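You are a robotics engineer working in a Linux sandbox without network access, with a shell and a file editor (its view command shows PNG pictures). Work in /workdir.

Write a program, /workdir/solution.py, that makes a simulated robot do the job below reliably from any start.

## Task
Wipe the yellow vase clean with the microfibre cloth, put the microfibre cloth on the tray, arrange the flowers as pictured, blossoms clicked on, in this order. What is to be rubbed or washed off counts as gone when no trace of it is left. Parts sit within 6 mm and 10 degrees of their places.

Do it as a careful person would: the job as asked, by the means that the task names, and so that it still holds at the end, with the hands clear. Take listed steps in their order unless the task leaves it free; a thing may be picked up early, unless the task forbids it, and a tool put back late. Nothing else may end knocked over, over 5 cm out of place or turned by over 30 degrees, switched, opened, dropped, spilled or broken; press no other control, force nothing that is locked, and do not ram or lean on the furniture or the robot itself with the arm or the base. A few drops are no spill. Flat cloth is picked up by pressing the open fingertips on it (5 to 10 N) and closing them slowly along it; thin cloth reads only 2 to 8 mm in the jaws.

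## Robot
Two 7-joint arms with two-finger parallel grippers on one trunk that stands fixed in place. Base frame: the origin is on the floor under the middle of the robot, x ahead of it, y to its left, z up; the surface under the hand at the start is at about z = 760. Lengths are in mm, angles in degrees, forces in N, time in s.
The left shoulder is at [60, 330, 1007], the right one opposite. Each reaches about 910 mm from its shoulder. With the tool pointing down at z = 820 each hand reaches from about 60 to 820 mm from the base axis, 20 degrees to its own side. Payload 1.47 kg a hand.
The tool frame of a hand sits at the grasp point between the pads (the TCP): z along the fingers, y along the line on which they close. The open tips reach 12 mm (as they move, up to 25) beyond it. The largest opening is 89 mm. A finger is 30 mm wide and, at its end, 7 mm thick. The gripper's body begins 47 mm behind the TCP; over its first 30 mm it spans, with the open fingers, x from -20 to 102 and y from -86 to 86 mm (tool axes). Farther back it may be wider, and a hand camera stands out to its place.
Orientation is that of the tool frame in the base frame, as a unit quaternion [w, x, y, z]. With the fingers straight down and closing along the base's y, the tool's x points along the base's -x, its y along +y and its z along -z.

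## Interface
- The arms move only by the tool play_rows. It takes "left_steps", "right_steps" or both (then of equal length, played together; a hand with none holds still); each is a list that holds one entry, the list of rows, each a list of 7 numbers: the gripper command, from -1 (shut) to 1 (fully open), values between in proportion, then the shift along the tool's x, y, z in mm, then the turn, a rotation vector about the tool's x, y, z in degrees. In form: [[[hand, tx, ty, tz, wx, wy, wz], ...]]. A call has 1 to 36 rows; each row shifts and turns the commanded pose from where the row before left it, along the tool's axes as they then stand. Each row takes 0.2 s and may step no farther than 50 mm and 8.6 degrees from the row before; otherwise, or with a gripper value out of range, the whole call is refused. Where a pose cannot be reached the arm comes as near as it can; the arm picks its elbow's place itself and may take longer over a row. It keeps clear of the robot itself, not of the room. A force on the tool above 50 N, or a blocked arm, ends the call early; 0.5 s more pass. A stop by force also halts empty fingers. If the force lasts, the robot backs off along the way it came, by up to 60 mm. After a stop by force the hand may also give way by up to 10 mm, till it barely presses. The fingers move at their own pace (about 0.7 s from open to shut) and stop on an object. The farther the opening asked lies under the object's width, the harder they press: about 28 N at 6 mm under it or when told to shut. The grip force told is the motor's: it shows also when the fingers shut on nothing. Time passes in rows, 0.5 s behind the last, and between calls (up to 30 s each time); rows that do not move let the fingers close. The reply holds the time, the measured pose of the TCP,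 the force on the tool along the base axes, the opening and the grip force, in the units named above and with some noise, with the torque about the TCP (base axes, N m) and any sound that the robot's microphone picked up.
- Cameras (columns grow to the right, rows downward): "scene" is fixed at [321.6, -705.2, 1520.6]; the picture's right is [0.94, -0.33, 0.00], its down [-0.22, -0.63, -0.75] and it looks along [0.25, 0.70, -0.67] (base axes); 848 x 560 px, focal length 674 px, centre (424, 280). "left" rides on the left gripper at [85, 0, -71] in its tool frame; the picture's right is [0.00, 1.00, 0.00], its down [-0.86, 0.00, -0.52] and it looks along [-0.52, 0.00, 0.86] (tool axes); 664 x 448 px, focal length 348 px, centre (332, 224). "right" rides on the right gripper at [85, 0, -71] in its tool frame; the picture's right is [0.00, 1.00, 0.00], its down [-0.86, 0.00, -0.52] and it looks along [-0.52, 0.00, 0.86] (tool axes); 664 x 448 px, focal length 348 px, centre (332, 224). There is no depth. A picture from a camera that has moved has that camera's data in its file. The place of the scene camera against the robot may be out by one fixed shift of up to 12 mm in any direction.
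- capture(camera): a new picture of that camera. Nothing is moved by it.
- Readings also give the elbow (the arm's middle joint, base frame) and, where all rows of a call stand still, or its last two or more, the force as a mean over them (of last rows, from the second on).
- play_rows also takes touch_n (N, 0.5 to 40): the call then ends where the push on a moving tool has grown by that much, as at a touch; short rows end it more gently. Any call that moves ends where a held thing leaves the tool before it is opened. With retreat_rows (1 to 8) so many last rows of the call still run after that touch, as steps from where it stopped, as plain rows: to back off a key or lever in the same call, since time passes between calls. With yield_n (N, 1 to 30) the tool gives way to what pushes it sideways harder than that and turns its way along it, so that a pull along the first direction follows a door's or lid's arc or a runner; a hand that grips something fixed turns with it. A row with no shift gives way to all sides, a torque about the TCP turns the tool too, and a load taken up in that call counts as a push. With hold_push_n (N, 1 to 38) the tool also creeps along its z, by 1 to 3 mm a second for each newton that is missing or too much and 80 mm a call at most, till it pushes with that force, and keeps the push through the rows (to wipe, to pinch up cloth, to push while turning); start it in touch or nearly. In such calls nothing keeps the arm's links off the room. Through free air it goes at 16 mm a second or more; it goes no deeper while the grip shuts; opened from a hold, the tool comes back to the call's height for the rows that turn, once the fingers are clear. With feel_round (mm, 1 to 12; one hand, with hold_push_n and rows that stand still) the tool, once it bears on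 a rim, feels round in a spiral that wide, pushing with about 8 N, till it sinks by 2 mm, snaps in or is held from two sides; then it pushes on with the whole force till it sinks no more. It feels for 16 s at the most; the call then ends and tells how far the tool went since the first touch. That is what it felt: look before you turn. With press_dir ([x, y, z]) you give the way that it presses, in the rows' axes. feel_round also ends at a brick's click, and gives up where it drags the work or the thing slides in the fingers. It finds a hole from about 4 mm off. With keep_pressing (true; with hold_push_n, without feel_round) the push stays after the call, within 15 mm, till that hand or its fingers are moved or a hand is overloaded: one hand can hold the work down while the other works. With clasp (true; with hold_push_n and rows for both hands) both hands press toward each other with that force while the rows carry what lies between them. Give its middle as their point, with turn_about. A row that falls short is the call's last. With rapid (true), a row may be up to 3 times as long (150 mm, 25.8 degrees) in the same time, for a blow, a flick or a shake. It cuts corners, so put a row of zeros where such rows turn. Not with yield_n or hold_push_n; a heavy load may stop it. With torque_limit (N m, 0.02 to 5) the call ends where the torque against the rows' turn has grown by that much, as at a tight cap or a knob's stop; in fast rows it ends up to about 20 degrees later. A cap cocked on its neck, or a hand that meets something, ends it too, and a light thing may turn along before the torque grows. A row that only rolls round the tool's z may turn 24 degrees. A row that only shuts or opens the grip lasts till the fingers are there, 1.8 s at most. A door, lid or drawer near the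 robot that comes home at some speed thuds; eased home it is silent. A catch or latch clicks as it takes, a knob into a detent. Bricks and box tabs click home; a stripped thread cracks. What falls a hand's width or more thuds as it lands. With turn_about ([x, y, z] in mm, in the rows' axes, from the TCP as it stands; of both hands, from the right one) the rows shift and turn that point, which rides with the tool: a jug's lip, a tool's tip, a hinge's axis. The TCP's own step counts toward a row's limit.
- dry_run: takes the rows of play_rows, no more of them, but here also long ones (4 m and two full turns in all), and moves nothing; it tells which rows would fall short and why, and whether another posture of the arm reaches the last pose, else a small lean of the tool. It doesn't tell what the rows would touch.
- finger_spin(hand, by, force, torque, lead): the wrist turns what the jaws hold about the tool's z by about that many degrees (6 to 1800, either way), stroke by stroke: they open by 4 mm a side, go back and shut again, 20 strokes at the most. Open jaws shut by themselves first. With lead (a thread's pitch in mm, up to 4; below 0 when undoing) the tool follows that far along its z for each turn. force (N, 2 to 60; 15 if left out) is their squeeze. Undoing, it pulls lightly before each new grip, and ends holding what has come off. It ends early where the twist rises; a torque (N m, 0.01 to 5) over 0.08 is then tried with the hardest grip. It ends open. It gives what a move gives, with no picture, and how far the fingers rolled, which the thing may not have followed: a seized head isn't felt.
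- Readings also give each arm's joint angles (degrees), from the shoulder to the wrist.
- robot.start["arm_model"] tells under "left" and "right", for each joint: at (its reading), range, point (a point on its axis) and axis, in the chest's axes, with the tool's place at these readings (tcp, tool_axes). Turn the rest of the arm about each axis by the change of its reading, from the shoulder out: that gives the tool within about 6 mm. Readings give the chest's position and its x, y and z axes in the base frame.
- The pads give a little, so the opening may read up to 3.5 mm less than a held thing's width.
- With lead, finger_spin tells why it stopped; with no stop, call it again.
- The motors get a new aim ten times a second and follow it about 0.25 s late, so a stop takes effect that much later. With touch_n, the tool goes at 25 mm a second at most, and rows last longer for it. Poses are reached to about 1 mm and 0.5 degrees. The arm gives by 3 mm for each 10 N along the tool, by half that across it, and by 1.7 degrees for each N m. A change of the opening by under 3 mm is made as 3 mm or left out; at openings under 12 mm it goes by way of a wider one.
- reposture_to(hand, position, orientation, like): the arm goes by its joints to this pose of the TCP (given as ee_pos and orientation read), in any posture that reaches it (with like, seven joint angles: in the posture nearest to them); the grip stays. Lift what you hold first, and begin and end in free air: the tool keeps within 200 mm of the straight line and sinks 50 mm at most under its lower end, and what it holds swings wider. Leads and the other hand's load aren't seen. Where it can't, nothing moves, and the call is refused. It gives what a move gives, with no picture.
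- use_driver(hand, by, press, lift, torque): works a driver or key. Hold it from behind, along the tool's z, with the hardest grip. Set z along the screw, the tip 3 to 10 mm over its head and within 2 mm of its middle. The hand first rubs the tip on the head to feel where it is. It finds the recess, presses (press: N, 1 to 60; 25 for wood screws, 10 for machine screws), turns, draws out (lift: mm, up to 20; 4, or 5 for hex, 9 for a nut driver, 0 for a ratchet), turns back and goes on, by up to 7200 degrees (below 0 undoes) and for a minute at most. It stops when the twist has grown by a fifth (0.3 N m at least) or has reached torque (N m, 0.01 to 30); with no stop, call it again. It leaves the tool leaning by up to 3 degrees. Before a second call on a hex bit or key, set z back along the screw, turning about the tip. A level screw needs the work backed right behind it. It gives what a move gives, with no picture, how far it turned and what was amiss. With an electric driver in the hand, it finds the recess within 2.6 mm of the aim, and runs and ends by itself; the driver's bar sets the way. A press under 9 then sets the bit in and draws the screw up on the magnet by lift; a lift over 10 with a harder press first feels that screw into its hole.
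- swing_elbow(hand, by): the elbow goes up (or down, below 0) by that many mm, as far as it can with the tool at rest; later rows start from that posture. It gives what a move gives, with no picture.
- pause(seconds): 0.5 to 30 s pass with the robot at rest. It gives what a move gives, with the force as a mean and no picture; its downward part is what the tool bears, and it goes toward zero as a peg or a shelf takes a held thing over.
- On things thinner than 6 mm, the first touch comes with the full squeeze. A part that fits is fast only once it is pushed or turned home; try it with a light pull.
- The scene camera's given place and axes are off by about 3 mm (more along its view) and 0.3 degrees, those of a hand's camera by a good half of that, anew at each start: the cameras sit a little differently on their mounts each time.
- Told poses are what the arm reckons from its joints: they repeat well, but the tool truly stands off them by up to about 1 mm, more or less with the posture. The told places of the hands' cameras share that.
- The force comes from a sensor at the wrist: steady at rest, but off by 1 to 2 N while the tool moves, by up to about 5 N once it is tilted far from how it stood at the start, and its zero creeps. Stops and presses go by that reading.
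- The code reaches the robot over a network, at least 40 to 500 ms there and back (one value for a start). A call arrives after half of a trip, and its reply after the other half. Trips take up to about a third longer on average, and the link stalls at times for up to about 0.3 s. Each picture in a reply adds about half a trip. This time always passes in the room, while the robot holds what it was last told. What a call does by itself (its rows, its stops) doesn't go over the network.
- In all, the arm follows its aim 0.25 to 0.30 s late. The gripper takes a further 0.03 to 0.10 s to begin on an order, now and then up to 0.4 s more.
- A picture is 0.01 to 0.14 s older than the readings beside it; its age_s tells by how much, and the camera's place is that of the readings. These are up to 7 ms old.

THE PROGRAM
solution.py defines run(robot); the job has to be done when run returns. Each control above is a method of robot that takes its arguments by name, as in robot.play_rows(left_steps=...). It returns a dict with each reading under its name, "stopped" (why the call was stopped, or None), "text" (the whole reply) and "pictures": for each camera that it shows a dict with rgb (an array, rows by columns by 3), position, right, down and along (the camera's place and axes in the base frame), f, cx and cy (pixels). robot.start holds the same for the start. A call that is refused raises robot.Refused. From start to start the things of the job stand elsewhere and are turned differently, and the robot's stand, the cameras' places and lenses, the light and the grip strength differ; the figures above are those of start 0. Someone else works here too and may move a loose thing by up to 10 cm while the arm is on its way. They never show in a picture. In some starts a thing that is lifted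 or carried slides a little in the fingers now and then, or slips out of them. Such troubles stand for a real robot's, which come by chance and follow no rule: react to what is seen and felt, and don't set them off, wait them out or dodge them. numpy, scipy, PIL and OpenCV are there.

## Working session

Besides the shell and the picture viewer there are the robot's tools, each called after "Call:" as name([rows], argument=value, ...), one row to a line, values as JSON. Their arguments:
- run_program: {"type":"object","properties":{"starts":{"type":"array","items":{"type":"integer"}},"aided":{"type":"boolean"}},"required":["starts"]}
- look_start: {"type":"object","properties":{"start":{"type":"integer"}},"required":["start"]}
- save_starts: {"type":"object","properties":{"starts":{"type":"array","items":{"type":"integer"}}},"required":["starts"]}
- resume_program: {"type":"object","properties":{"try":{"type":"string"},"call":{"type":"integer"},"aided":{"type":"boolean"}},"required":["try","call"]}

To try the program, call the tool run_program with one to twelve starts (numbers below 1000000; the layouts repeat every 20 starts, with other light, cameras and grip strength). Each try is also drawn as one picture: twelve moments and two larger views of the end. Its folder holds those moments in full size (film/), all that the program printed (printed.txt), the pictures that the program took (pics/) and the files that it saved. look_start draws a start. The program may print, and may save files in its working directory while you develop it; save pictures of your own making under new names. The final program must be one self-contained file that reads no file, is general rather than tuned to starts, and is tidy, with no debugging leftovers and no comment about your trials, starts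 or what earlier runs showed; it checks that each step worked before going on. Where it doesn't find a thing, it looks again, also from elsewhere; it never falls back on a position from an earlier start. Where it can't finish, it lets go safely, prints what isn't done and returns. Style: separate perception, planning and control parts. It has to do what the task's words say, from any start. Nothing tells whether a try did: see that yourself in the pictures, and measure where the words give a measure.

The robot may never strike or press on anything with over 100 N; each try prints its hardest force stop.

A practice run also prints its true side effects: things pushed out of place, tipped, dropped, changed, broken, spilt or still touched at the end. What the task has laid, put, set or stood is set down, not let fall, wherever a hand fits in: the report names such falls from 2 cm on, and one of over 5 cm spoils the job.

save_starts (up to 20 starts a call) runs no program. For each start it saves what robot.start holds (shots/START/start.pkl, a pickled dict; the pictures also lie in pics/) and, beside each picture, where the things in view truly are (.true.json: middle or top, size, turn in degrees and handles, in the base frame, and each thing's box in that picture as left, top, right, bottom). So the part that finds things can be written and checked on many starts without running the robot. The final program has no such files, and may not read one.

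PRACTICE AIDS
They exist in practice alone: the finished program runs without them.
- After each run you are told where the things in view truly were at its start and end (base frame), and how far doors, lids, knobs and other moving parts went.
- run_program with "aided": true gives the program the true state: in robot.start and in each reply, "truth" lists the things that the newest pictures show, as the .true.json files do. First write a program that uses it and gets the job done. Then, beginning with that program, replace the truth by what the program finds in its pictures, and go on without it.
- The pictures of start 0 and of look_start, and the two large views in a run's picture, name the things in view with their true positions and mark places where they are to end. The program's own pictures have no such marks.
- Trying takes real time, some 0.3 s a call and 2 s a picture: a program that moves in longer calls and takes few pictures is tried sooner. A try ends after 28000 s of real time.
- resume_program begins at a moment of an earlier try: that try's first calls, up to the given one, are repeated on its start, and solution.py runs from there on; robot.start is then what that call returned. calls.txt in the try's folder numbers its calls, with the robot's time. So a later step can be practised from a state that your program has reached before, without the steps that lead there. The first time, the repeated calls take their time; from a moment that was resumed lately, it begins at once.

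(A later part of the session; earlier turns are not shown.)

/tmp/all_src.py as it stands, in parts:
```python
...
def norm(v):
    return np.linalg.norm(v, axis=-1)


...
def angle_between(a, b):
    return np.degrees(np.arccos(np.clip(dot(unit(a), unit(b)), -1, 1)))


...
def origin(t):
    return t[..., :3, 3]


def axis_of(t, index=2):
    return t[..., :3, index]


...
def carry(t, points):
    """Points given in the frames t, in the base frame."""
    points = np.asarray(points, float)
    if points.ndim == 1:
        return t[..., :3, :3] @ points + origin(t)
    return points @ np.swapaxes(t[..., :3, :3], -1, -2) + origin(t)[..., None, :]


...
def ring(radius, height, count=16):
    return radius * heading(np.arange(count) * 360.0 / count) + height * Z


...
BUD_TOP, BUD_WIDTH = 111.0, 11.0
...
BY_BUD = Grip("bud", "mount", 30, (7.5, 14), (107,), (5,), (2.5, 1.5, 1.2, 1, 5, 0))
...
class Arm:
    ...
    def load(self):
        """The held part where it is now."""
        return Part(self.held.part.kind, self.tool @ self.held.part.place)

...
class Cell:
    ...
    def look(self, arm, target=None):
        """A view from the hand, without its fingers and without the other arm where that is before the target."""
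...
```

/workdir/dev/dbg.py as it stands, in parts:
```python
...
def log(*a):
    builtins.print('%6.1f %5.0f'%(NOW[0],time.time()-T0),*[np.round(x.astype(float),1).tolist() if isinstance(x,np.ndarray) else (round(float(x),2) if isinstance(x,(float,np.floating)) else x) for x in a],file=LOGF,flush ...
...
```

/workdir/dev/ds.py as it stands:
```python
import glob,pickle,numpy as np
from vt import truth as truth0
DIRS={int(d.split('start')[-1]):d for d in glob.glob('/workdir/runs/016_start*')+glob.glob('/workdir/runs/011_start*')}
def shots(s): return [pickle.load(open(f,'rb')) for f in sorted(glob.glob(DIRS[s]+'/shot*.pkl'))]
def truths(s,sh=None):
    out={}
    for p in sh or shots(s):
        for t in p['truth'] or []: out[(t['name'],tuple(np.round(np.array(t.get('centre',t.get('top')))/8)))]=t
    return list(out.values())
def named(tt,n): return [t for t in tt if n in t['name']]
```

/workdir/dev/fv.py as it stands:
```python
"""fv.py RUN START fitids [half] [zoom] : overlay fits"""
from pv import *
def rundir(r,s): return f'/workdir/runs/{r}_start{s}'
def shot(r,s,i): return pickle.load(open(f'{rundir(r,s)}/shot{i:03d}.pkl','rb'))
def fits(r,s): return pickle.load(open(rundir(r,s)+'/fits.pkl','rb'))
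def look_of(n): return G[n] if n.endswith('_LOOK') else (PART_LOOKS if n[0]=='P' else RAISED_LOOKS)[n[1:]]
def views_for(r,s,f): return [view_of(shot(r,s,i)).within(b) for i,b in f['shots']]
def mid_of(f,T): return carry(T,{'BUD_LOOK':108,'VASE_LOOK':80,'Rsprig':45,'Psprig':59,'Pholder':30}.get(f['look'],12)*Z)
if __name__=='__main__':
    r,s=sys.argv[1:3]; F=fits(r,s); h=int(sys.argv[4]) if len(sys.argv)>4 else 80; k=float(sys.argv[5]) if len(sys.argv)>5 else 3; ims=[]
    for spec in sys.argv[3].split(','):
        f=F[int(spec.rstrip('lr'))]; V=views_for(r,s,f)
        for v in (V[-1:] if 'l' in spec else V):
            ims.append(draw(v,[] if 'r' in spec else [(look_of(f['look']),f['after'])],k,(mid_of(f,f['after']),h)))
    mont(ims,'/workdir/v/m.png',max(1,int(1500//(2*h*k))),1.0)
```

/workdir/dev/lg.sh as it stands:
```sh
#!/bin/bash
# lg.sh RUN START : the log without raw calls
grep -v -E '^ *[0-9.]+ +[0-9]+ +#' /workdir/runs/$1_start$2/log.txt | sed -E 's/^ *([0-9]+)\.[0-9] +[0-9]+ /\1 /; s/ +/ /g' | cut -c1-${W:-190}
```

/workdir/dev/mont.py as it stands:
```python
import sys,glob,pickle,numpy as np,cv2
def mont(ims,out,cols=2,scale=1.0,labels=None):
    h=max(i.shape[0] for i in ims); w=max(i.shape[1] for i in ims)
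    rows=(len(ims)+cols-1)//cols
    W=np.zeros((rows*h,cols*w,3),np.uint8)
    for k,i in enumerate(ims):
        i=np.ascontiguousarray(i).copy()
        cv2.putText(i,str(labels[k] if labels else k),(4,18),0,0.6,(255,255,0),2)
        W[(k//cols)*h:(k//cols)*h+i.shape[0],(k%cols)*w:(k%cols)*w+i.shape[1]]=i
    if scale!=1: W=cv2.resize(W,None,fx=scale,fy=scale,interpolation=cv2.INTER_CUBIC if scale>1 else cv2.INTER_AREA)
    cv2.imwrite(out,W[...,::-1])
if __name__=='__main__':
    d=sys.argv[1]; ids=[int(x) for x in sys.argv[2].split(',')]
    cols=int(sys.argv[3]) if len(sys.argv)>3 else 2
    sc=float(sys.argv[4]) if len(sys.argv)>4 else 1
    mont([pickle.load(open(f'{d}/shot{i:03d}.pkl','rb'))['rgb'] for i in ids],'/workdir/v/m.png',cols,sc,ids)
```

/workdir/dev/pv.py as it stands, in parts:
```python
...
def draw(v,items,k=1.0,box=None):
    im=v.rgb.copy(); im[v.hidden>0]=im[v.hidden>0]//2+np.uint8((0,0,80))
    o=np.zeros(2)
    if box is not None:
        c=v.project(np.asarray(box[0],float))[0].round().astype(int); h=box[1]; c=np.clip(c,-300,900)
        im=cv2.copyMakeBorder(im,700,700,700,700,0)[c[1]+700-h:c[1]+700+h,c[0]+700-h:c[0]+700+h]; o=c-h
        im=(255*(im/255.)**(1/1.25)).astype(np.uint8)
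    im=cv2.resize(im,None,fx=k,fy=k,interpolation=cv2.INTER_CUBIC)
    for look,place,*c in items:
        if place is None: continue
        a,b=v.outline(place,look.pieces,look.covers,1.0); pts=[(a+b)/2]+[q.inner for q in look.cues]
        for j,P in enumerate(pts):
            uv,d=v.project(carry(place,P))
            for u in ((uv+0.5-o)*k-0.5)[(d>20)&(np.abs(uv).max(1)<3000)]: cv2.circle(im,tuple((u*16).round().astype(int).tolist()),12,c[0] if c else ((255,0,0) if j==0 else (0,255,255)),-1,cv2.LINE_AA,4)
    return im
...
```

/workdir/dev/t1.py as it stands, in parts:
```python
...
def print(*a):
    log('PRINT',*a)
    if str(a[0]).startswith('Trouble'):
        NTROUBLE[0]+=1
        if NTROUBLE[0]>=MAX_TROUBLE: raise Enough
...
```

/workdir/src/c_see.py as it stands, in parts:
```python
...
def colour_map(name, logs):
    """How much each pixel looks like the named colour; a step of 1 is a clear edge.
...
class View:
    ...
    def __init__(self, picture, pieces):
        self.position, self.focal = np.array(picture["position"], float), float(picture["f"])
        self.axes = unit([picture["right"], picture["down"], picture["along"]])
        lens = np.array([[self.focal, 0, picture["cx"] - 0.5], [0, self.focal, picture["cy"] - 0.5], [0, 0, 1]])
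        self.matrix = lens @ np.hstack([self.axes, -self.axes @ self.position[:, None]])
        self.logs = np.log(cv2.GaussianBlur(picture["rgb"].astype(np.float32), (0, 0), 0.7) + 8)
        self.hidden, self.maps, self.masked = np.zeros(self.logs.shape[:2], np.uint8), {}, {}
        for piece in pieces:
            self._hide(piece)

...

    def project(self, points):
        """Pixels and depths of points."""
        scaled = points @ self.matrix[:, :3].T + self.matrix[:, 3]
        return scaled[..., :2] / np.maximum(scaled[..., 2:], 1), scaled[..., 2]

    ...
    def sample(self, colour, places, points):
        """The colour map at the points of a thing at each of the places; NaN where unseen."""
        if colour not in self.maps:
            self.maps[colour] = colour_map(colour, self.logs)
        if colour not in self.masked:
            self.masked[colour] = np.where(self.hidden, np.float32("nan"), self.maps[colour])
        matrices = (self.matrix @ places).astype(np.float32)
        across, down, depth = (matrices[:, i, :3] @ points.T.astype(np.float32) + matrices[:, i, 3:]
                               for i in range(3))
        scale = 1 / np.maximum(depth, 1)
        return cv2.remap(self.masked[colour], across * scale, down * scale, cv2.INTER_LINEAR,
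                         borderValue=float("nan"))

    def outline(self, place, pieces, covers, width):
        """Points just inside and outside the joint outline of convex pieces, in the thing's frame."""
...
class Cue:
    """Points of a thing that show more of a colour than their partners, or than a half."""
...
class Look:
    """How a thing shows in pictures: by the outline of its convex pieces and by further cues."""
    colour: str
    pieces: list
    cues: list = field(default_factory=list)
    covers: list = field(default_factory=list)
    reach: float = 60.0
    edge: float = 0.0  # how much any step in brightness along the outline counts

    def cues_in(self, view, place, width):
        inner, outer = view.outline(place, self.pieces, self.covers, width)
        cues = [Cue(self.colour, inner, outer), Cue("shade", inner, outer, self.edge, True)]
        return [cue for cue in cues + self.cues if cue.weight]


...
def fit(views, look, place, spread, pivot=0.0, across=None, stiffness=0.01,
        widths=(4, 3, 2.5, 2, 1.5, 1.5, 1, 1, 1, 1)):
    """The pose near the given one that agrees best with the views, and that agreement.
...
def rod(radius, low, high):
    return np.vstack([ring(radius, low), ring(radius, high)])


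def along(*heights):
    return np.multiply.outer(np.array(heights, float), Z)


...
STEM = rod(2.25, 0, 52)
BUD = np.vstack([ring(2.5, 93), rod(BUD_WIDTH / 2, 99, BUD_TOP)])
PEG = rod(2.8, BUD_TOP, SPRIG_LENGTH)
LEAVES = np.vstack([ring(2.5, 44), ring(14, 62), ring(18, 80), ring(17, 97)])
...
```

```bash
cd /workdir; W=200 dev/lg.sh 017 100 | head -90
```

```text
0 SURVEY
30 survey -> 
 holder 0.61 [ 457. -208. 801.] tilt 2 
 sprig 0.65 [ 561. -295. 772.] tilt 81 
 sprig 0.63 [539. -61. 785.] tilt 80 
 sprig 0.56 [ 615. -178. 792.] tilt 75 
 sprig 0.55 [ 669. -265. 775.] tilt 83 
 sprig 0.43 [ 432. -112. 786.] tilt 79 
 white 0.61 [355. -67. 772.] tilt 1 
 white 0.26 [748. 295. 777.] tilt 71 
 pink 0.51 [391. -8. 772.] tilt 1 
 pink 0.58 [454. 109. 772.] tilt 1 
 pink 0.57 [ 529. -238. 784.] tilt 1 
 pink 0.53 [ 420. -279. 772.] tilt 1
30 PICK holder None
30 pick -> right ('tube', 36) cost 0.59 [458.0, -207.7, 838.8] tilt 1.84 to axis 0
53 relocate -> fit0 holder 0.74 [ 456. -208. 801.] err [-1.9 -0.9 0.6] tilt 1/0
53 pick -> right ('tube', 36) cost 0.26 [455.4, -208.4, 838.5] tilt 1.19 to axis 0
58 touch -> False short 0 goal-tool [0.2, -0.2, 0.3]
59 seize -> right tube 13.2
60 fit1 gauge Pholder [12] 0.49 moved foot [0.9, -0.4, 0.6] top [-0.2, -0.3, 0.6] err [-1.1 -1. 0.2] tilt 2/0
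63 SEAT None right None cost 0.26 [544.0, 87.7, 948.2] tilt 1.48 None
70 fit2 gauge Pholder [13, 14, 15] 0.60 moved foot [-0.5, -0.6, 0.5] top [0.7, -0.5, 0.5] err [-0.3 -1.4 -0.4] tilt 1/2
70 fit3 seat VASE_LOOK [13, 14, 15] 0.32 moved foot [-1.3, 5.6, 0.0] top [-1.3, 5.6, 0.0] err [-0.2 1.8 0. ] tilt 0/0
76 touch -> True short 4.85 goal-tool [-0.3, -0.6, -4.8]
83 seat -> done
85 PICK sprig 0
85 pick -> right ('bud', 30) cost 2.45 [409.2, -174.2, 802.2] tilt 69.6 to axis 10
94 relocate -> fit4 sprig 0.67 [ 432. -112. 786.] err [-2.4 -0.5 1.2] tilt 78/79
94 pick -> right ('bud', 30) cost 2.0 [409.6, -175.0, 803.3] tilt 68.92 to axis 10
99 touch -> False short 0 goal-tool [0.1, 0.3, 0.2]
100 seize -> right bud 11.2
102 fit5 gauge Rsprig [23] 0.56 moved foot [-1.6, 0.5, 0.2] top [0.0, 0.3, -0.0] err [-2.7 -0.4 0.5] tilt 77/79
107 PLANT 0 right None cost 0.6 [539.6, 91.1, 1035.4] tilt 9.01 None
107 fit6 gauge Rsprig [24] 0.55 moved foot [-4.3, 0.4, 1.0] top [1.2, 0.8, 0.3] err [ 1.9 -1.3 0.5] tilt 3/2
107 fit7 follow_holder Pholder [24] 0.70 moved foot [1.0, 0.9, -0.2] top [1.0, 0.9, -0.2] err [ 0.8 -0. -0.4] tilt 0/0
109 fit8 gauge Rsprig [25] 0.54 moved foot [-12.2, -0.0, 0.5] top [0.0, -0.1, -0.1] err [ 6.9 -1.9 1.2] tilt 6/4
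109 fit9 follow_holder Pholder [24, 25] 0.72 moved foot [-0.3, -0.0, -0.4] top [-0.3, -0.0, -0.4] err [ 0.5 -0.1 -0.9] tilt 0/0
116 touch -> False short 0 goal-tool [-0.1, 0.1, 0.2]
119 fit10 follow_sprig BUD_LOOK [26] 0.49 moved foot [-0.3, -0.5, -1.1] top [1.9, 2.9, -1.2] err [ 4.3 -0.7 12. ] tilt 2/21
119 plant -> done
119 PICK sprig 1
119 pick -> right ('stem', 22) cost 2.19 [655.7, -294.7, 787.8] tilt 0.0 to axis 83
130 relocate -> fit11 sprig 0.63 [ 671. -265. 772.] err [-3.1 -1.7 -0.3] tilt 81/81
130 pick -> right ('stem', 22) cost 2.23 [657.8, -294.5, 786.4] tilt 0.0 to axis 81
135 touch -> False short 0 goal-tool [-0.4, -0.1, -0.5]
137 seize -> right stem 4.8
138 fit12 gauge Rsprig [31] 0.46 moved foot [0.1, 1.7, 1.1] top [-0.4, -0.7, -1.3] err [-2.2 -1.9 -1.4] tilt 80/81
138 HAND_OVER right None cost 0.16 [418.8, 244.9, 862.9] tilt 19.71 None left None cost 0.53 [420.0, 338.8, 893.9] tilt 60.0 None
151 fit13 hand_over Rsprig [32, 33, 34] 0.20 moved foot [-0.3, 1.2, 1.4] top [1.1, 1.4, 0.9] err [-0.6 -1.9 0.1] tilt 60/61
154 touch -> False short 0 goal-tool [0.0, -0.4, -0.3]
156 seize -> left bud 11.2
166 fit14 gauge Rsprig [35] 0.43 moved foot [-1.6, 1.4, 0.4] top [1.0, 0.1, 0.4] err [-1.1 -1.5 0.4] tilt 62/61
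170 PLANT 1 left None cost 0.26 [583.8, 134.4, 1006.8] tilt 19.18 None
170 fit15 gauge Rsprig [36] 0.51 moved foot [1.7, -1.1, 0.3] top [1.9, 0.8, 0.3] err [ 0.3 -0.5 -1.8] tilt 19/19
170 fit16 follow_holder Pholder [36] 0.60 moved foot [0.2, -1.6, -0.0] top [0.2, -1.6, -0.0] err [ 0.7 -1.6 -0.9] tilt 0/0
172 fit17 gauge Rsprig [37] 0.46 moved foot [1.4, -0.1, -0.1] top [0.3, -0.5, -0.1] err [ 1.4 -0.8 -2. ] tilt 20/20
172 fit18 follow_holder Pholder [36, 37] 0.62 moved foot [0.1, -0.1, 0.2] top [0.1, -0.1, 0.2] err [ 0.8 -1.7 -0.7] tilt 0/0
178 touch -> False short 0 goal-tool [-1.3, 0.0, -1.7]
186 fit19 follow_sprig BUD_LOOK [38, 39, 40] 0.51 moved foot [-0.6, -0.5, 0.1] top [3.6, 3.0, -2.0] err [ 0.7 -0.5 -1.8] tilt 23/23
186 plant -> done
186 PICK sprig 2
186 pick -> right ('stem', 22) cost 2.3 [530.8, -307.3, 786.6] tilt 0.0 to axis 81
200 relocate -> fit20 sprig 0.67 [ 559. -296. 772.] err [-3.1 -1.7 0.8] tilt 81/81
200 pick -> right ('stem', 22) cost 2.15 [529.0, -308.7, 786.5] tilt 0.0 to axis 81
205 touch -> False short 0 goal-tool [-0.1, -0.1, -0.5]
206 seize -> right stem 4.8
208 fit21 gauge Rsprig [45] 0.45 moved foot [0.9, -0.0, 1.6] top [0.2, 0.7, -2.2] err [-3.5 -1.9 1.4] tilt 79/81
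208 HAND_OVER right None cost 0.19 [471.8, 248.9, 863.3] tilt 19.0 None left None cost 0.56 [519.4, 330.9, 893.9] tilt 60.0 None
223 fit22 hand_over Rsprig [46, 47, 48] 0.44 moved foot [1.2, 0.4, 2.3] top [4.0, 4.1, -6.7] err [ 1.2 -1. -3. ] tilt 65/62
226 touch -> False short 0 goal-tool [-0.2, 0.5, -0.1]
228 seize -> left bud 11.2
239 fit23 gauge Rsprig [49] 0.50 moved foot [-1.8, -0.1, -0.9] top [-3.4, 1.2, -0.9] err [ 0.3 -1.9 0.7] tilt 64/63
241 PLANT 2 left None cost 0.27 [506.4, 131.7, 1006.0] tilt 19.74 None
241 fit24 gauge Rsprig [50] 0.58 moved foot [1.6, -0.1, 0.7] top [0.7, 0.0, 0.7] err [ 0.4 -2.4 -0.5] tilt 20/22
241 fit25 follow_holder Pholder [50] 0.47 moved foot [0.4, 0.0, 0.1] top [0.4, 0.0, 0.1] err [ 1.2 -0.7 -0.7] tilt 0/0
243 fit26 gauge Rsprig [51] 0.52 moved foot [-2.5, 0.6, -0.1] top [0.2, 0.3, -0.2] err [-0.6 -2.2 -0.6] tilt 19/21
243 fit27 follow_holder Pholder [50, 51] 0.54 moved foot [0.1, -0.1, 0.1] top [0.1, -0.1, 0.1] err [ 1.3 -0.7 -0.5] tilt 0/0
247 touch -> True short 33.16 goal-tool [7.8, -8.4, -31.1]
252 touch -> True short 2.73 goal-tool [0.6, -0.4, -2.7]
259 fit28 follow_sprig BUD_LOOK [52, 53, 54] 0.56 moved foot [0.7, -0.5, -1.0] top [-2.6, 0.7, -2.2] err [ 0.1 -1.7 -2.2] tilt 22/23
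259 plant -> done
259 PICK sprig 4
259 pick -> right ('stem', 22) cost 3.59 [588.6, -207.6, 798.2] tilt 0.0 to axis 75
276 relocate -> fit29 sprig 0.64 [ 612. -184. 786.] err [-1.3 -2.8 0.8] tilt 79/79
276 pick -> right ('stem', 22) cost 3.78 [589.5, -207.4, 799.2] tilt 0.0 to axis 79
281 touch -> False short 0 goal-tool [-0.1, 0.5, 0.3]
282 seize -> right stem 4.8
284 fit30 gauge Rsprig [59] 0.41 moved foot [0.2, -0.9, 1.3] top [-0.3, 0.5, -0.8] err [-2.3 -2.8 0.4] tilt 78/79
284 HAND_OVER right None cost 0.14 [420.9, 244.7, 862.8] tilt 17.65 None left None cost 0.5 [426.3, 341.0, 890.9] tilt 71.44 None
```

```bash
cd /workdir/dev; python fv.py 017 100 5r,6r,8r,14r,15r,17r 200 1.25
```

```text
(no output)
```

View /workdir/v/m.png

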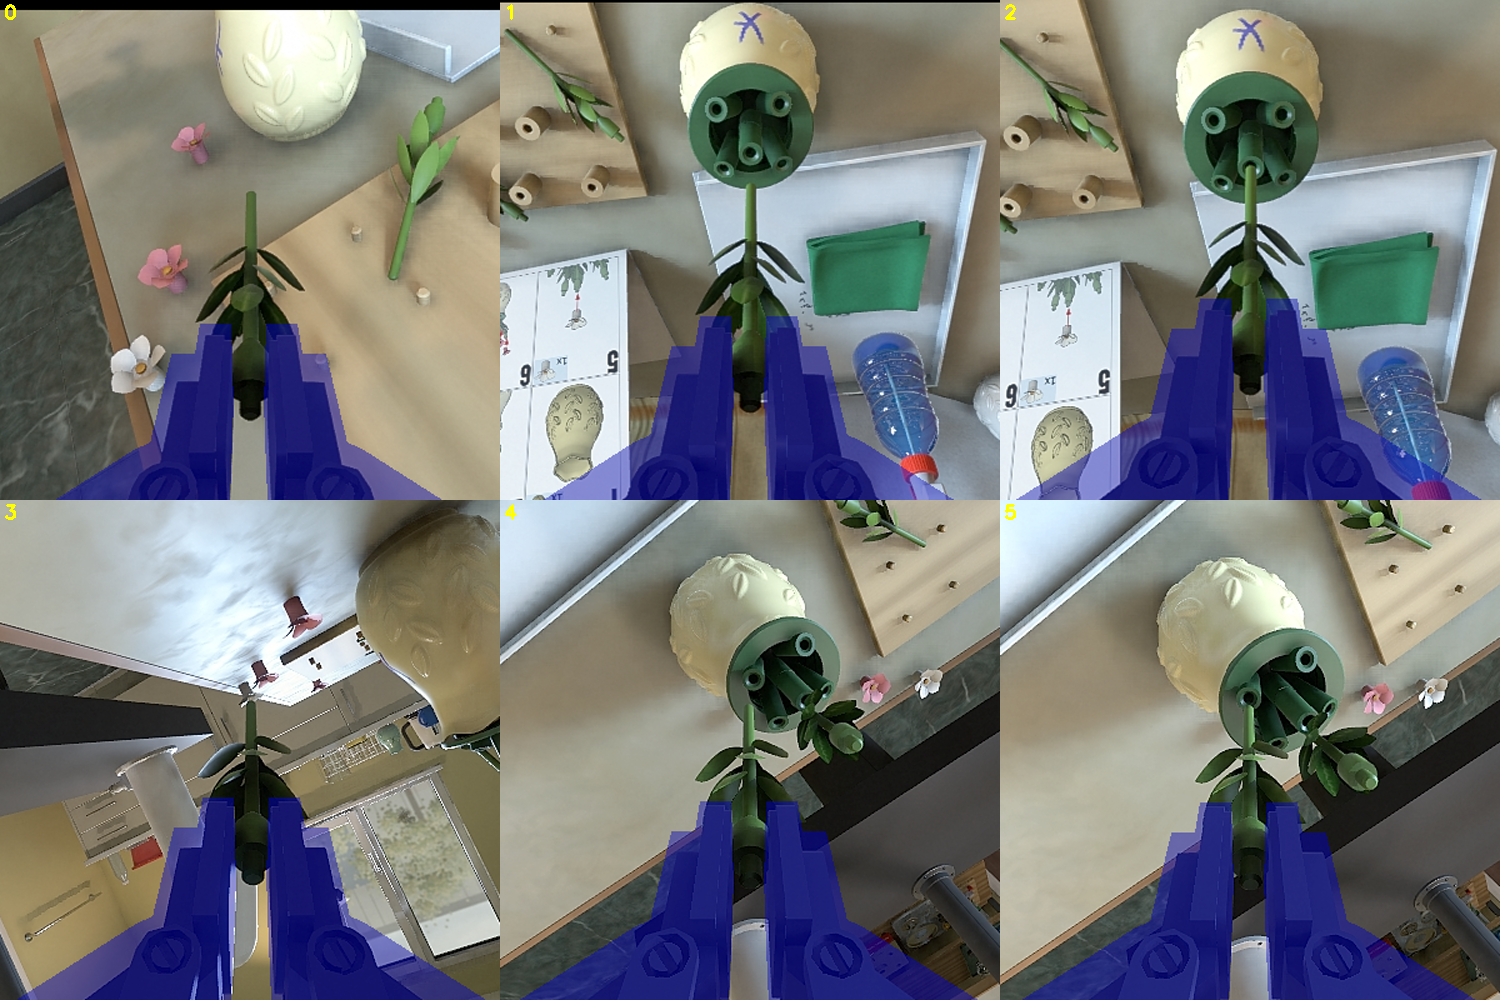

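```bash
cd /workdir/dev; for s in 100 105 107 111; do echo $s; W=170 ./lg.sh 017 $s | grep -E "hand_over R|seize|Trouble" ; done
```

```text
100
59 seize -> right tube 13.2
100 seize -> right bud 11.2
137 seize -> right stem 4.8
151 fit13 hand_over Rsprig [32, 33, 34] 0.20 moved foot [-0.3, 1.2, 1.4] top [1.1, 1.4, 0.9] err [-0.6 -1.9 0.1] tilt 60/61
156 seize -> left bud 11.2
206 seize -> right stem 4.8
223 fit22 hand_over Rsprig [46, 47, 48] 0.44 moved foot [1.2, 0.4, 2.3] top [4.0, 4.1, -6.7] err [ 1.2 -1. -3. ] tilt 65/62
228 seize -> left bud 11.2
282 seize -> right stem 4.8
296 fit31 hand_over Rsprig [60, 61, 62] 0.30 moved foot [1.1, 0.6, 1.1] top [1.5, 1.9, -1.2] err [ 1.6 -2.6 -0.3] tilt 61/62
301 seize -> left bud 11.2
353 seize -> left stem 4.8
373 fit40 hand_over Rsprig [74, 75, 76] 0.24 moved foot [-5.4, -6.9, -6.9] top [-2.0, -2.8, 1.3] err [-5.5 -3.8 -1.5] tilt 55/59
378 seize -> right bud 11.6
423 seize -> right petals 31.6
444 PRINT Trouble: the bud is not where it was seen.
508 seize -> left petals 31.6
531 PRINT Trouble: the blossom does not click.
548 PRINT Trouble: the blossom does not click.
565 PRINT Trouble: the blossom does not click.
105
65 seize -> left tube 13.2
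107 seize -> left bud 11.7
148 seize -> left bud 11.7
191 PRINT Trouble: the stem does not find its tube.
227 PRINT Trouble: the stem does not find its tube.
264 PRINT Trouble: the stem does not find its tube.
304 PRINT Trouble: the sprig is not seen in its tube.
107
69 seize -> left tube 13.1
118 seize -> right bud 11.2
143 PRINT Trouble: the sprig is not seen in its tube.
206 seize -> right stem 4.8
219 fit13 hand_over Rsprig [42, 43, 44] 0.23 moved foot [-4.0, 0.7, 0.5] top [-3.8, -0.7, 2.9] err [-2.7 -1.2 -0.2] tilt 58/58
224 seize -> left bud 11.2
276 seize -> right stem 4.8
291 fit22 hand_over Rsprig [56, 57, 58] 0.18 moved foot [-6.2, -1.0, 4.9] top [-1.4, 1.5, -4.0] err [-3.8 0.3 -0.8] tilt 65/62
296 seize -> left bud 11.5
341 PRINT Trouble: the stem does not find its tube.
383 seize -> right leaves 32.3
402 fit35 hand_over Rsprig [72, 73, 74] 0.44 moved foot [-5.2, 10.1, -9.8] top [2.6, 2.4, 5.4] err [-2.4 8.3 -4.9] tilt 50/58
407 seize -> left bud 11.2
437 PRINT Trouble: the sprig is not seen in its tube.
497 seize -> left bud 11.2
537 seize -> left stem 4.8
555 fit51 hand_over Rsprig [103, 104, 105] 0.30 moved foot [4.8, -9.6, -3.6] top [3.2, -3.1, 3.8] err [ 2.1 -4.6 -0.5] tilt 55/56
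560 seize -> right bud 11.5
610 seize -> right head 11.2
641 seize -> right stem 4.8
659 fit62 hand_over Rsprig [122, 123, 124] 0.51 moved foot [-1.2, 0.6, 2.0] top [-0.9, 2.5, -1.2] err [-2.4 1.9 0. ] tilt 62/61
664 seize -> left bud 11.2
693 PRINT Trouble: the sprig is not seen in its tube.
111
59 seize -> left tube 13.2
105 seize -> right stem 4.8
120 fit7 hand_over Rsprig [24, 25, 26] 0.33 moved foot [-5.3, 1.8, -8.6] top [-2.1, -0.2, -3.3] err [-6.2 0.8 -6.7] tilt 57/59
124 seize -> left bud 11.2
170 seize -> right stem 4.8
188 fit17 hand_over Rsprig [38, 39, 40] 0.35 moved foot [-6.4, 9.8, -9.5] top [-0.6, 2.2, 4.2] err [-3.7 6.9 -1.5] tilt 51/61
194 PRINT Trouble: the left hand shut to 6.0 mm on the sprig's bud.
215 fit18 hand_over Rsprig [41, 42, 43] 0.32 moved foot [3.6, 3.9, -0.5] top [3.1, -0.7, 5.4] err [ 0.3 8.1 -0.1] tilt 56/70
221 PRINT Trouble: the left hand shut to 6.0 mm on the sprig's bud.
241 fit19 hand_over Rsprig [44, 45, 46] 0.31 moved foot [-1.5, 3.1, -0.7] top [-1.8, -0.5, 4.2] err [-2.1 8.8 0.8] tilt 57/74
248 PRINT Trouble: the left hand shut to 6.0 mm on the sprig's bud.
268 fit20 hand_over Rsprig [47, 48, 49] 0.35 moved foot [0.1, 0.6, -3.3] top [-0.5, -3.0, 1.3] err [-1.5 8.1 0.7] tilt 57/77
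275 PRINT Trouble: the left hand shut to 0.0 mm on the sprig's bud.
```

```bash
cd /workdir/dev; python fv.py 017 111 7,17 160 1.5; cp ../v/m.png ../v/m1.png; python fv.py 017 107 22,35 160 1.5; python -c "
import cv2,numpy as np
a=cv2.imread('/workdir/v/m1.png');b=cv2.imread('/workdir/v/m.png');cv2.imwrite('/workdir/v/m.png',cv2.resize(np.vstack([a,b]),None,fx=.8,fy=.8,interpolation=cv2.INTER_AREA))"
```

```text
(no output)
```

View /workdir/v/m.png

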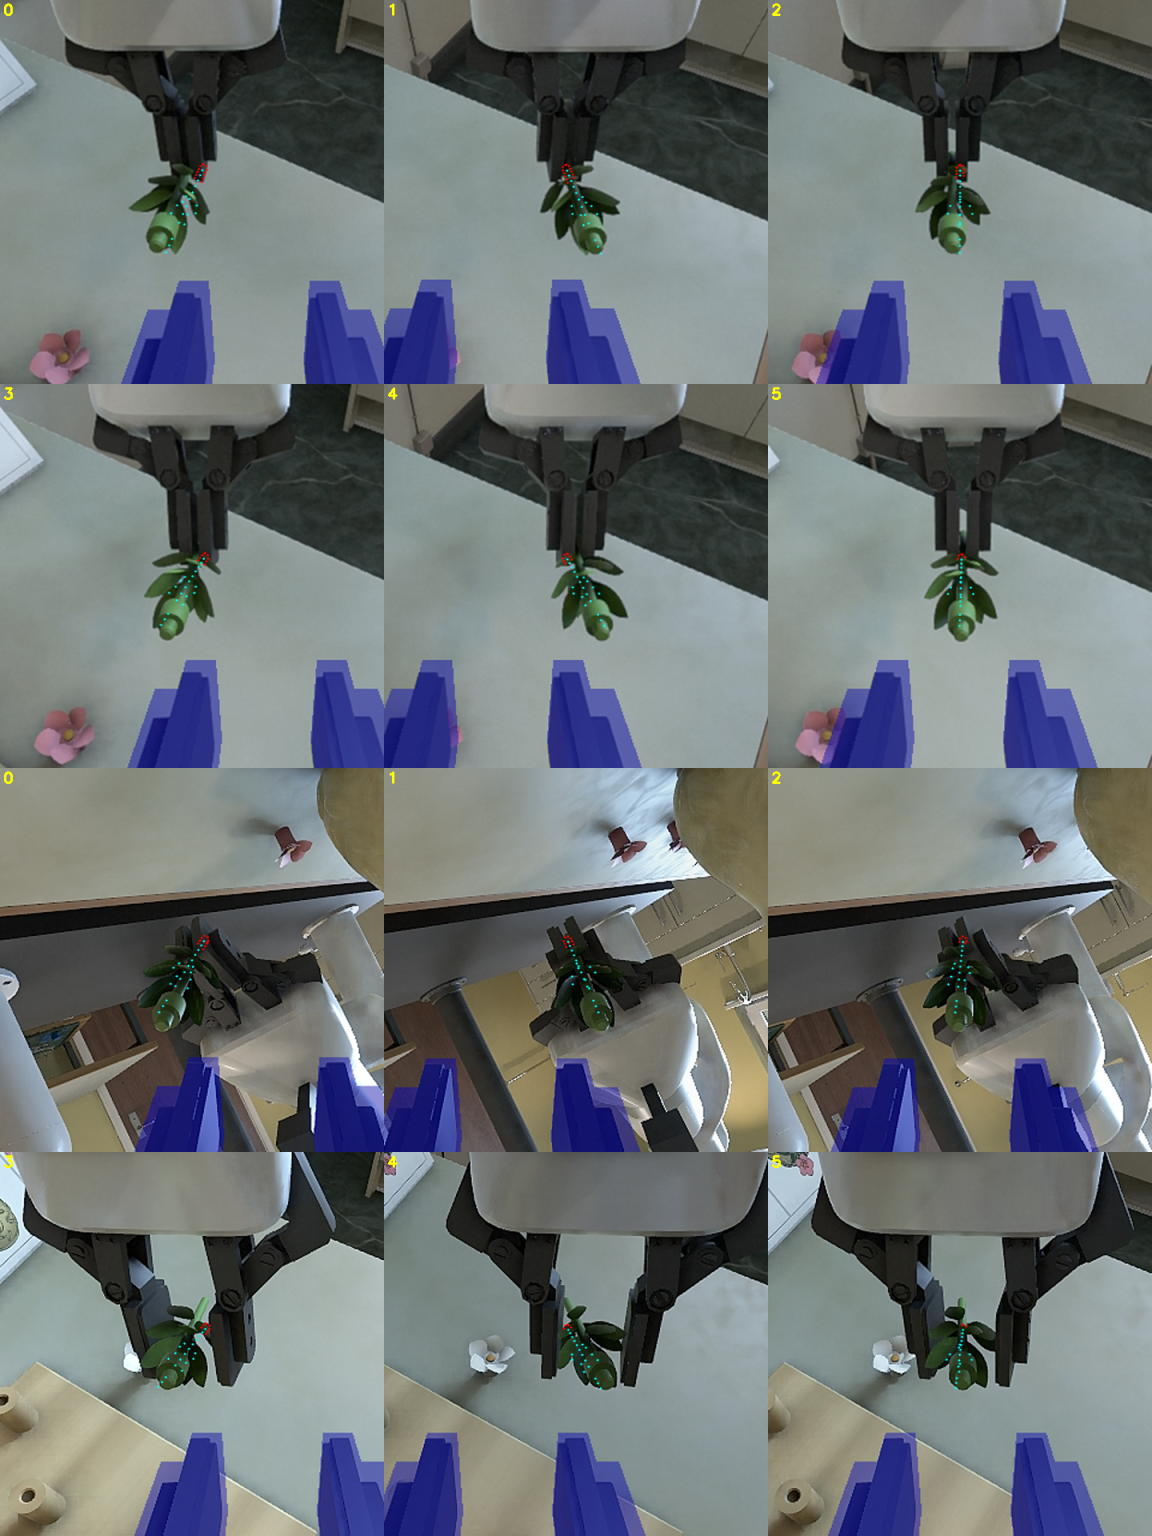

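```bash
cd /workdir && cp -r src src_bak1 && python - <<'E'
import re
p='src/c_see.py'; s=open(p).read()
s=s.replace('''        self.logs = np.log(cv2.GaussianBlur(picture["rgb"].astype(np.float32), (0, 0), 0.7) + 8)
        self.hidden, self.maps, self.masked = np.zeros(self.logs.shape[:2], np.uint8), {}, {}
''','''        self.layers = [np.log(cv2.GaussianBlur(picture["rgb"].astype(np.float32), (0, 0), 0.7) + 8)]
        self.hidden, self.maps, self.masked = np.zeros(picture["rgb"].shape[:2], np.uint8), {}, {}
''')
s=s.replace('''    def project(self, points):
        """Pixels and depths of points."""''','''    def shared_with(self, views):
        """A view of those colours that other views from this hand show too, which are those of its load."""
        view = copy.copy(self)
        view.layers, view.maps, view.masked = [layer for other in (self, *views) for layer in other.layers], {}, {}
        return view

    def project(self, points):
        """Pixels and depths of points."""''')
s=s.replace('''            self.maps[colour] = colour_map(colour, self.logs)
''','''            self.maps[colour] = np.min([colour_map(colour, layer) for layer in self.layers], axis=0)
''')
s=s.replace('''    edge: float = 0.0  # how much any step in brightness along the outline counts

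    def cues_in(self, view, place, width):
        inner, outer = view.outline(place, self.pieces, self.covers, width)
        cues = [Cue(self.colour, inner, outer), Cue("shade", inner, outer, self.edge, True)]
        return [cue for cue in cues + self.cues if cue.weight]
''','''    weight: float = 1.0   # how much the colour counts along the outline
    edge: float = 0.0     # how much any step in brightness counts there
    details: tuple = ()   # looks of portions that count on their own

    def cues_in(self, view, place, width):
        inner, outer = view.outline(place, self.pieces, self.covers, width)
        cues = [Cue(self.colour, inner, outer, self.weight), Cue("shade", inner, outer, self.edge, True), *self.cues]
        return ([cue for cue in cues if cue.weight and len(cue.inner) > 1]
                + [cue for detail in self.details for cue in detail.cues_in(view, place, width)])
''')
open(p,'w').write(s)
p='dev/pv.py'; s=open(p).read()
s=s.replace('''        a,b=v.outline(place,look.pieces,look.covers,1.0); pts=[(a+b)/2]+[q.inner for q in look.cues]
''','''        pts=[np.vstack([sum(v.outline(place,l.pieces,l.covers,1.0))/2 for l in (look,*look.details)])]+[q.inner for q in look.cues]
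''')
open(p,'w').write(s)
E
grep -n "\.logs" -r src dev/*.py | head
cat > dev/g1.py <<'E'
from fv import *
np.set_printoptions(suppress=True,precision=1)
TIP=Look("green",[rod(2.25,0,2)],covers=[rod(2.4,4,52)],weight=0.6)
STEP=Cue("green",along(*range(2,30,3)),along(*range(-9,-37,-3)),0.6)
HELD=Look("green",[STEM,BUD,PEG],[STEP],[LEAVES],details=(TIP,))
ims=[]
for s in (100,105,107,111):
    F=fits('017',s)
    for i,f in enumerate(F):
        if f['who']=='gauge' and f['look']=='Rsprig' and i+2<len(F) and F[i+1]['who']=='follow_holder' and F[i+2]['who']=='gauge' and len(F[i+1]['shots'])==1:
            V=views_for('017',s,f)+views_for('017',s,F[i+2])
            v=V[0].shared_with(V[1:])
            p,sc=fit([v],HELD,f['before'],BY_BUD.slack,107,Y,widths=(6,5,4,3,2,2,1.5,1,1,1))
            print(s,i,'%.2f'%sc,'foot',origin(f['before']),'->',origin(p),'old',origin(f['after']),origin(F[i+2]['after']),'bud',carry(p,107*Z))
            v.rgb=np.repeat((v.maps['green']*255).astype(np.uint8)[...,None],3,2)//2+v.rgb//2
            ims.append(draw(v,[(HELD,p)],1.5,(carry(p,60*Z),100)))
mont(ims,'/workdir/v/m.png',5,1.0)
E
cd dev; python g1.py
```

```text
dev/p6.py:11:                if not v.hidden[u[1],u[0]]: l=v.logs[u[1],u[0]]; vals.append((l[0]-l[1],l[2]-l[1]))
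dev/p8.py:10:    v=[v for v in W if v.frames(c,0)][-1]; w=copy.copy(v); w.rgb=np.repeat(np.clip(colour_map('odd',v.logs)*255,0,255).astype(np.uint8)[...,None],3,2); ims+=[draw(v,[]),draw(w,[])]
100 6 0.31 foot [ 16.8   0.4 126.5] -> [ 13.9   1.  127.3] old [ 12.5   0.8 127.5] [  0.3   0.8 128. ] bud [ 1.5  0.1 21. ]
100 15 0.44 foot [ -1.8   1.1 127.7] -> [  0.1  -0.1 127.9] old [ -0.1  -0.  128. ] [  1.3  -0.1 127.9] bud [ 2.6  0.4 20.9]
100 24 0.46 foot [ -1.8  -1.  125.9] -> [  0.3  -1.1 126.1] old [ -0.2  -1.1 126.5] [ -2.7  -0.5 126.4] bud [-2.2  0.8 19.2]
100 33 0.43 foot [ 31.1   1.  124.4] -> [ 35.2   0.2 123.2] old [ 35.4   0.2 122.2] [ 35.1   0.5 122.4] bud [ 1.2  0.6 21.8]
100 42 0.33 foot [ -1.3  -1.6 127.2] -> [-24.3  -4.7 124.3] old [-15.2  -1.2 125.5] [ -2.2  -0.2 127.3] bud [ 2.4 -2.9 20.7]
105 6 0.30 foot [ -0.2  -0.1 127.9] -> [ -4.2   0.3 128.2] old [ -6.9   0.3 128. ] [  0.9  -0.3 128.3] bud [ 4.   1.4 21.5]
105 13 0.47 foot [ 36.8  -0.8 122.3] -> [ 34.5  -1.9 123. ] old [ 30.   -1.9 124.4] [ 25.8  -1.9 125.9] bud [ 0.7  0.2 21.5]
105 17 0.26 foot [ 25.8  -1.9 125.9] -> [ 22.2  -2.9 126.9] old [ 28.1  -2.9 124.8] [ 26.8  -2.6 125.7] bud [ 0.8 -0.2 22.1]
105 21 0.27 foot [ 26.8  -2.6 125.7] -> [ 22.1  -2.5 126.3] old [ 32.6  -2.7 123.3] [ 29.1  -2.5 124.6] bud [-0.8  1.  21.9]
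105 25 0.25 foot [ 29.1  -2.5 124.6] -> [ 26.   -1.8 124.8] old [ 35.5  -1.9 122. ] [ 32.7  -1.9 123. ] bud [-0.8  0.7 21.3]
107 6 0.36 foot [ 34.3  -0.9 123.1] -> [ 32.6  -1.7 123.9] old [ 25.9  -1.4 125.9] [ 16.8  -1.5 127.8] bud [ 0.4  1.4 21.9]
107 15 0.31 foot [-14.3  -2.3 125.7] -> [-21.7  -0.3 124.2] old [ -0.5  -0.  127.2] [  0.7   0.5 126.7] bud [ 1.8  0.6 19.8]
107 24 0.39 foot [  0.5  -3.  128. ] -> [ 11.4   0.4 127.1] old [-15.7  -0.8 126.6] [ -6.1   0.1 127.4] bud [-0.3 -0.6 20.7]
107 28 0.42 foot [ -6.1   0.1 127.4] -> [  0.7  -0.8 127.5] old [-24.9  -1.2 124.5] [-24.6  -1.  123.9] bud [-1.2 -0.5 20.5]
107 37 0.51 foot [ 16.   -4.8 127.5] -> [ 14.7  -2.4 127.8] old [ 14.9  -2.5 127.9] [  7.1  -1.4 128.2] bud [ 7.1 -0.7 21.1]
107 44 0.47 foot [ 31.8  -2.8 123.2] -> [ 30.4  -2.5 123.6] old [ 30.   -2.5 124.2] [ 23.3  -1.7 125.3] bud [ 0.2 -1.  21. ]
107 53 0.34 foot [  7.9  -0.2 126.6] -> [  5.8  -0.2 126.9] old [  5.9  -0.1 126.9] [ 11.2   0.6 126.4] bud [ 0.9 -0.8 20. ]
107 64 0.38 foot [ -1.   -1.5 127.8] -> [ -1.1   1.2 128.2] old [ -3.4   1.  127.7] [-13.9  -0.5 127.1] bud [ 1.8 -0.7 21.2]
111 9 0.32 foot [  8.7  -1.3 127.4] -> [  4.8  -1.1 127.7] old [  2.5  -1.2 127.6] [  9.4  -1.4 127.4] bud [ 5.9  0.7 20.7]
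```

View /workdir/v/m.png

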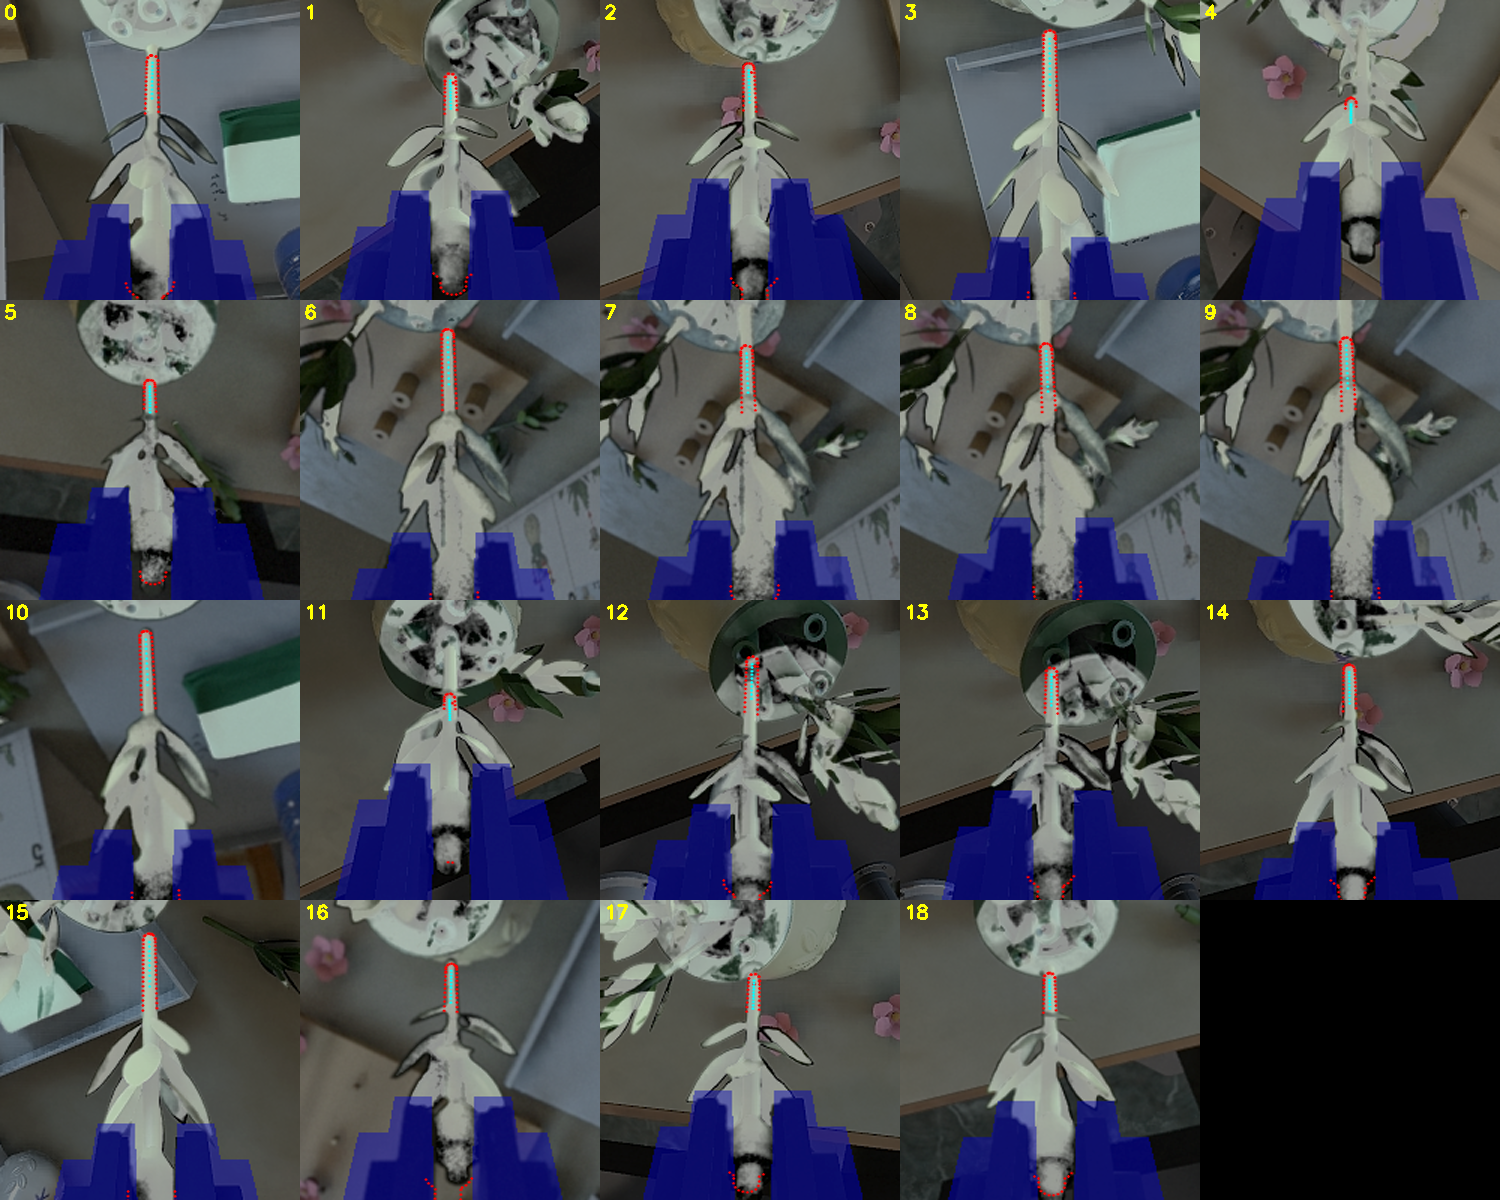

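```bash
cd /workdir/dev; cat > g2.py <<'E'
from fv import *
np.set_printoptions(suppress=True,precision=1)
HEAD=np.vstack([rod(5.5,99,BUD_TOP)])
PEGL=Look("green",[PEG],weight=0,edge=0.4)
STEML=Look("green",[STEM],covers=[LEAVES,BUD],weight=0.3)
IN=Cue("green",np.vstack([along(65,75,85,102,108,114),ring(4,105,6)]),weight=0.3)
LOOKS={'a':Look("green",[BUD,PEG],[IN],reach=120,weight=0.6,edge=1.0,details=(PEGL,)),
 'b':Look("green",[BUD,PEG],[IN],reach=120,weight=0.6,edge=1.0,details=(PEGL,STEML)),
 'c':Look("leaf",[BUD,PEG],reach=120,edge=0.8),
 'd':Look("green",[BUD,PEG],[IN],reach=120,weight=1.0,edge=0.7)}
show=sys.argv[1]; ims=[]
def truth_err(r,s,f,p):
    sh=shot(r,s,f['shots'][-1][0]); c=carry(p,59*Z); T=[t for t in sh['truth'] if 'sprig' in t['name']]
    t=min(T,key=lambda t:norm(c-t['centre'])); return c-t['centre'],angle_between(axis_of(p),Z)-t['tilt']
for s in (100,107,111):
    F=fits('017',s)
    for i,f in enumerate(F):
        if f['who']=='hand_over' and not(s==111 and i>17):
            V=views_for('017',s,f); out=[]
            for n,L in LOOKS.items():
                p,sc=fit(V,L,f['before'],*f['args'],**f['kw']); e,t=truth_err('017',s,f,p)
                out.append('%s %.2f %s %+.0f'%(n,sc,carry(p,107*Z)-carry(f['before'],107*Z),t))
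                if n==show: ims+=[draw(v,[(replace(L,cues=[]),p)],2.5,(carry(p,100*Z),36)) for v in V[:2]]
            print(s,i,' | '.join(out))
mont(ims,'/workdir/v/m.png',8,1.0)
E
python g2.py a
```

```text
100 13 a 0.57 [ 2.   1.1 -0.9] -1 | b 0.52 [ 2.   1.1 -0.9] -1 | c 0.51 [ 1.7  0.7 -1. ] -0 | d 0.50 [ 1.8  0.8 -1. ] -0
100 22 a 0.55 [ 1.4  0.9 -1.3] -2 | b 0.53 [ 1.5  1.  -1.4] -1 | c 0.46 [ 1.4  1.  -1.4] -0 | d 0.50 [ 1.3  0.9 -1.4] -0
100 31 a 0.68 [ 1.5  1.2 -1.3] -0 | b 0.63 [ 1.6  1.3 -1.3] -0 | c 0.64 [ 1.2  1.  -1.3] -0 | d 0.65 [ 1.2  1.  -1.3] -0
100 40 a 0.56 [ 1.  -1.  -0.3] +1 | b 0.50 [ 1.1 -1.  -0.3] +1 | c 0.40 [ 1.2 -0.7 -1.1] +1 | d 0.47 [ 1.2 -0.5 -1.5] +1
107 13 a 0.63 [-4.2 -1.9  2.9] +0 | b 0.58 [-4.3 -1.9  2.9] +0 | c 0.53 [-4.4 -2.1  3. ] +1 | d 0.52 [-4.3 -1.8  3. ] +1
107 22 a 0.61 [-4.2 -0.9 -0.8] -1 | b 0.54 [-4.2 -0.9 -0.7] -1 | c 0.55 [-4.2 -0.9 -0.7] -0 | d 0.57 [-4.1 -0.8 -0.7] -0
107 35 a 0.67 [ 3.4 -4.2  2.8] +2 | b 0.66 [ 3.5 -4.4  2.2] +0 | c 0.56 [ 2.9 -4.   2.8] -3 | d 0.58 [ 2.8 -3.7  3. ] -3
107 51 a 0.46 [0.9 4.1 5.9] -2 | b 0.40 [1.2 4.3 5.8] -1 | c 0.37 [-1.9  2.1  7.5] -1 | d 0.38 [-0.8  2.9  6.7] -2
107 62 a 0.62 [-2.6 -0.7 -0.5] -1 | b 0.60 [-2.4 -0.5 -0.4] -0 | c 0.50 [-2.5 -0.5 -0.3] -0 | d 0.52 [-2.5 -0.7 -0.3] -0
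111 7 a 0.70 [ 2.3 -1.7 -0.6] +1 | b 0.63 [ 2.2 -1.6 -0.5] +0 | c 0.59 [ 2.3 -1.8 -0.8] +0 | d 0.60 [ 2.2 -1.7 -0.4] +1
111 17 a 0.69 [ 0.3 -1.2 -3.9] +0 | b 0.62 [ 0.3 -1.3 -4. ] +0 | c 0.58 [ 0.3 -1.3 -4. ] +0 | d 0.59 [ 0.2 -1.3 -3.9] +0
```

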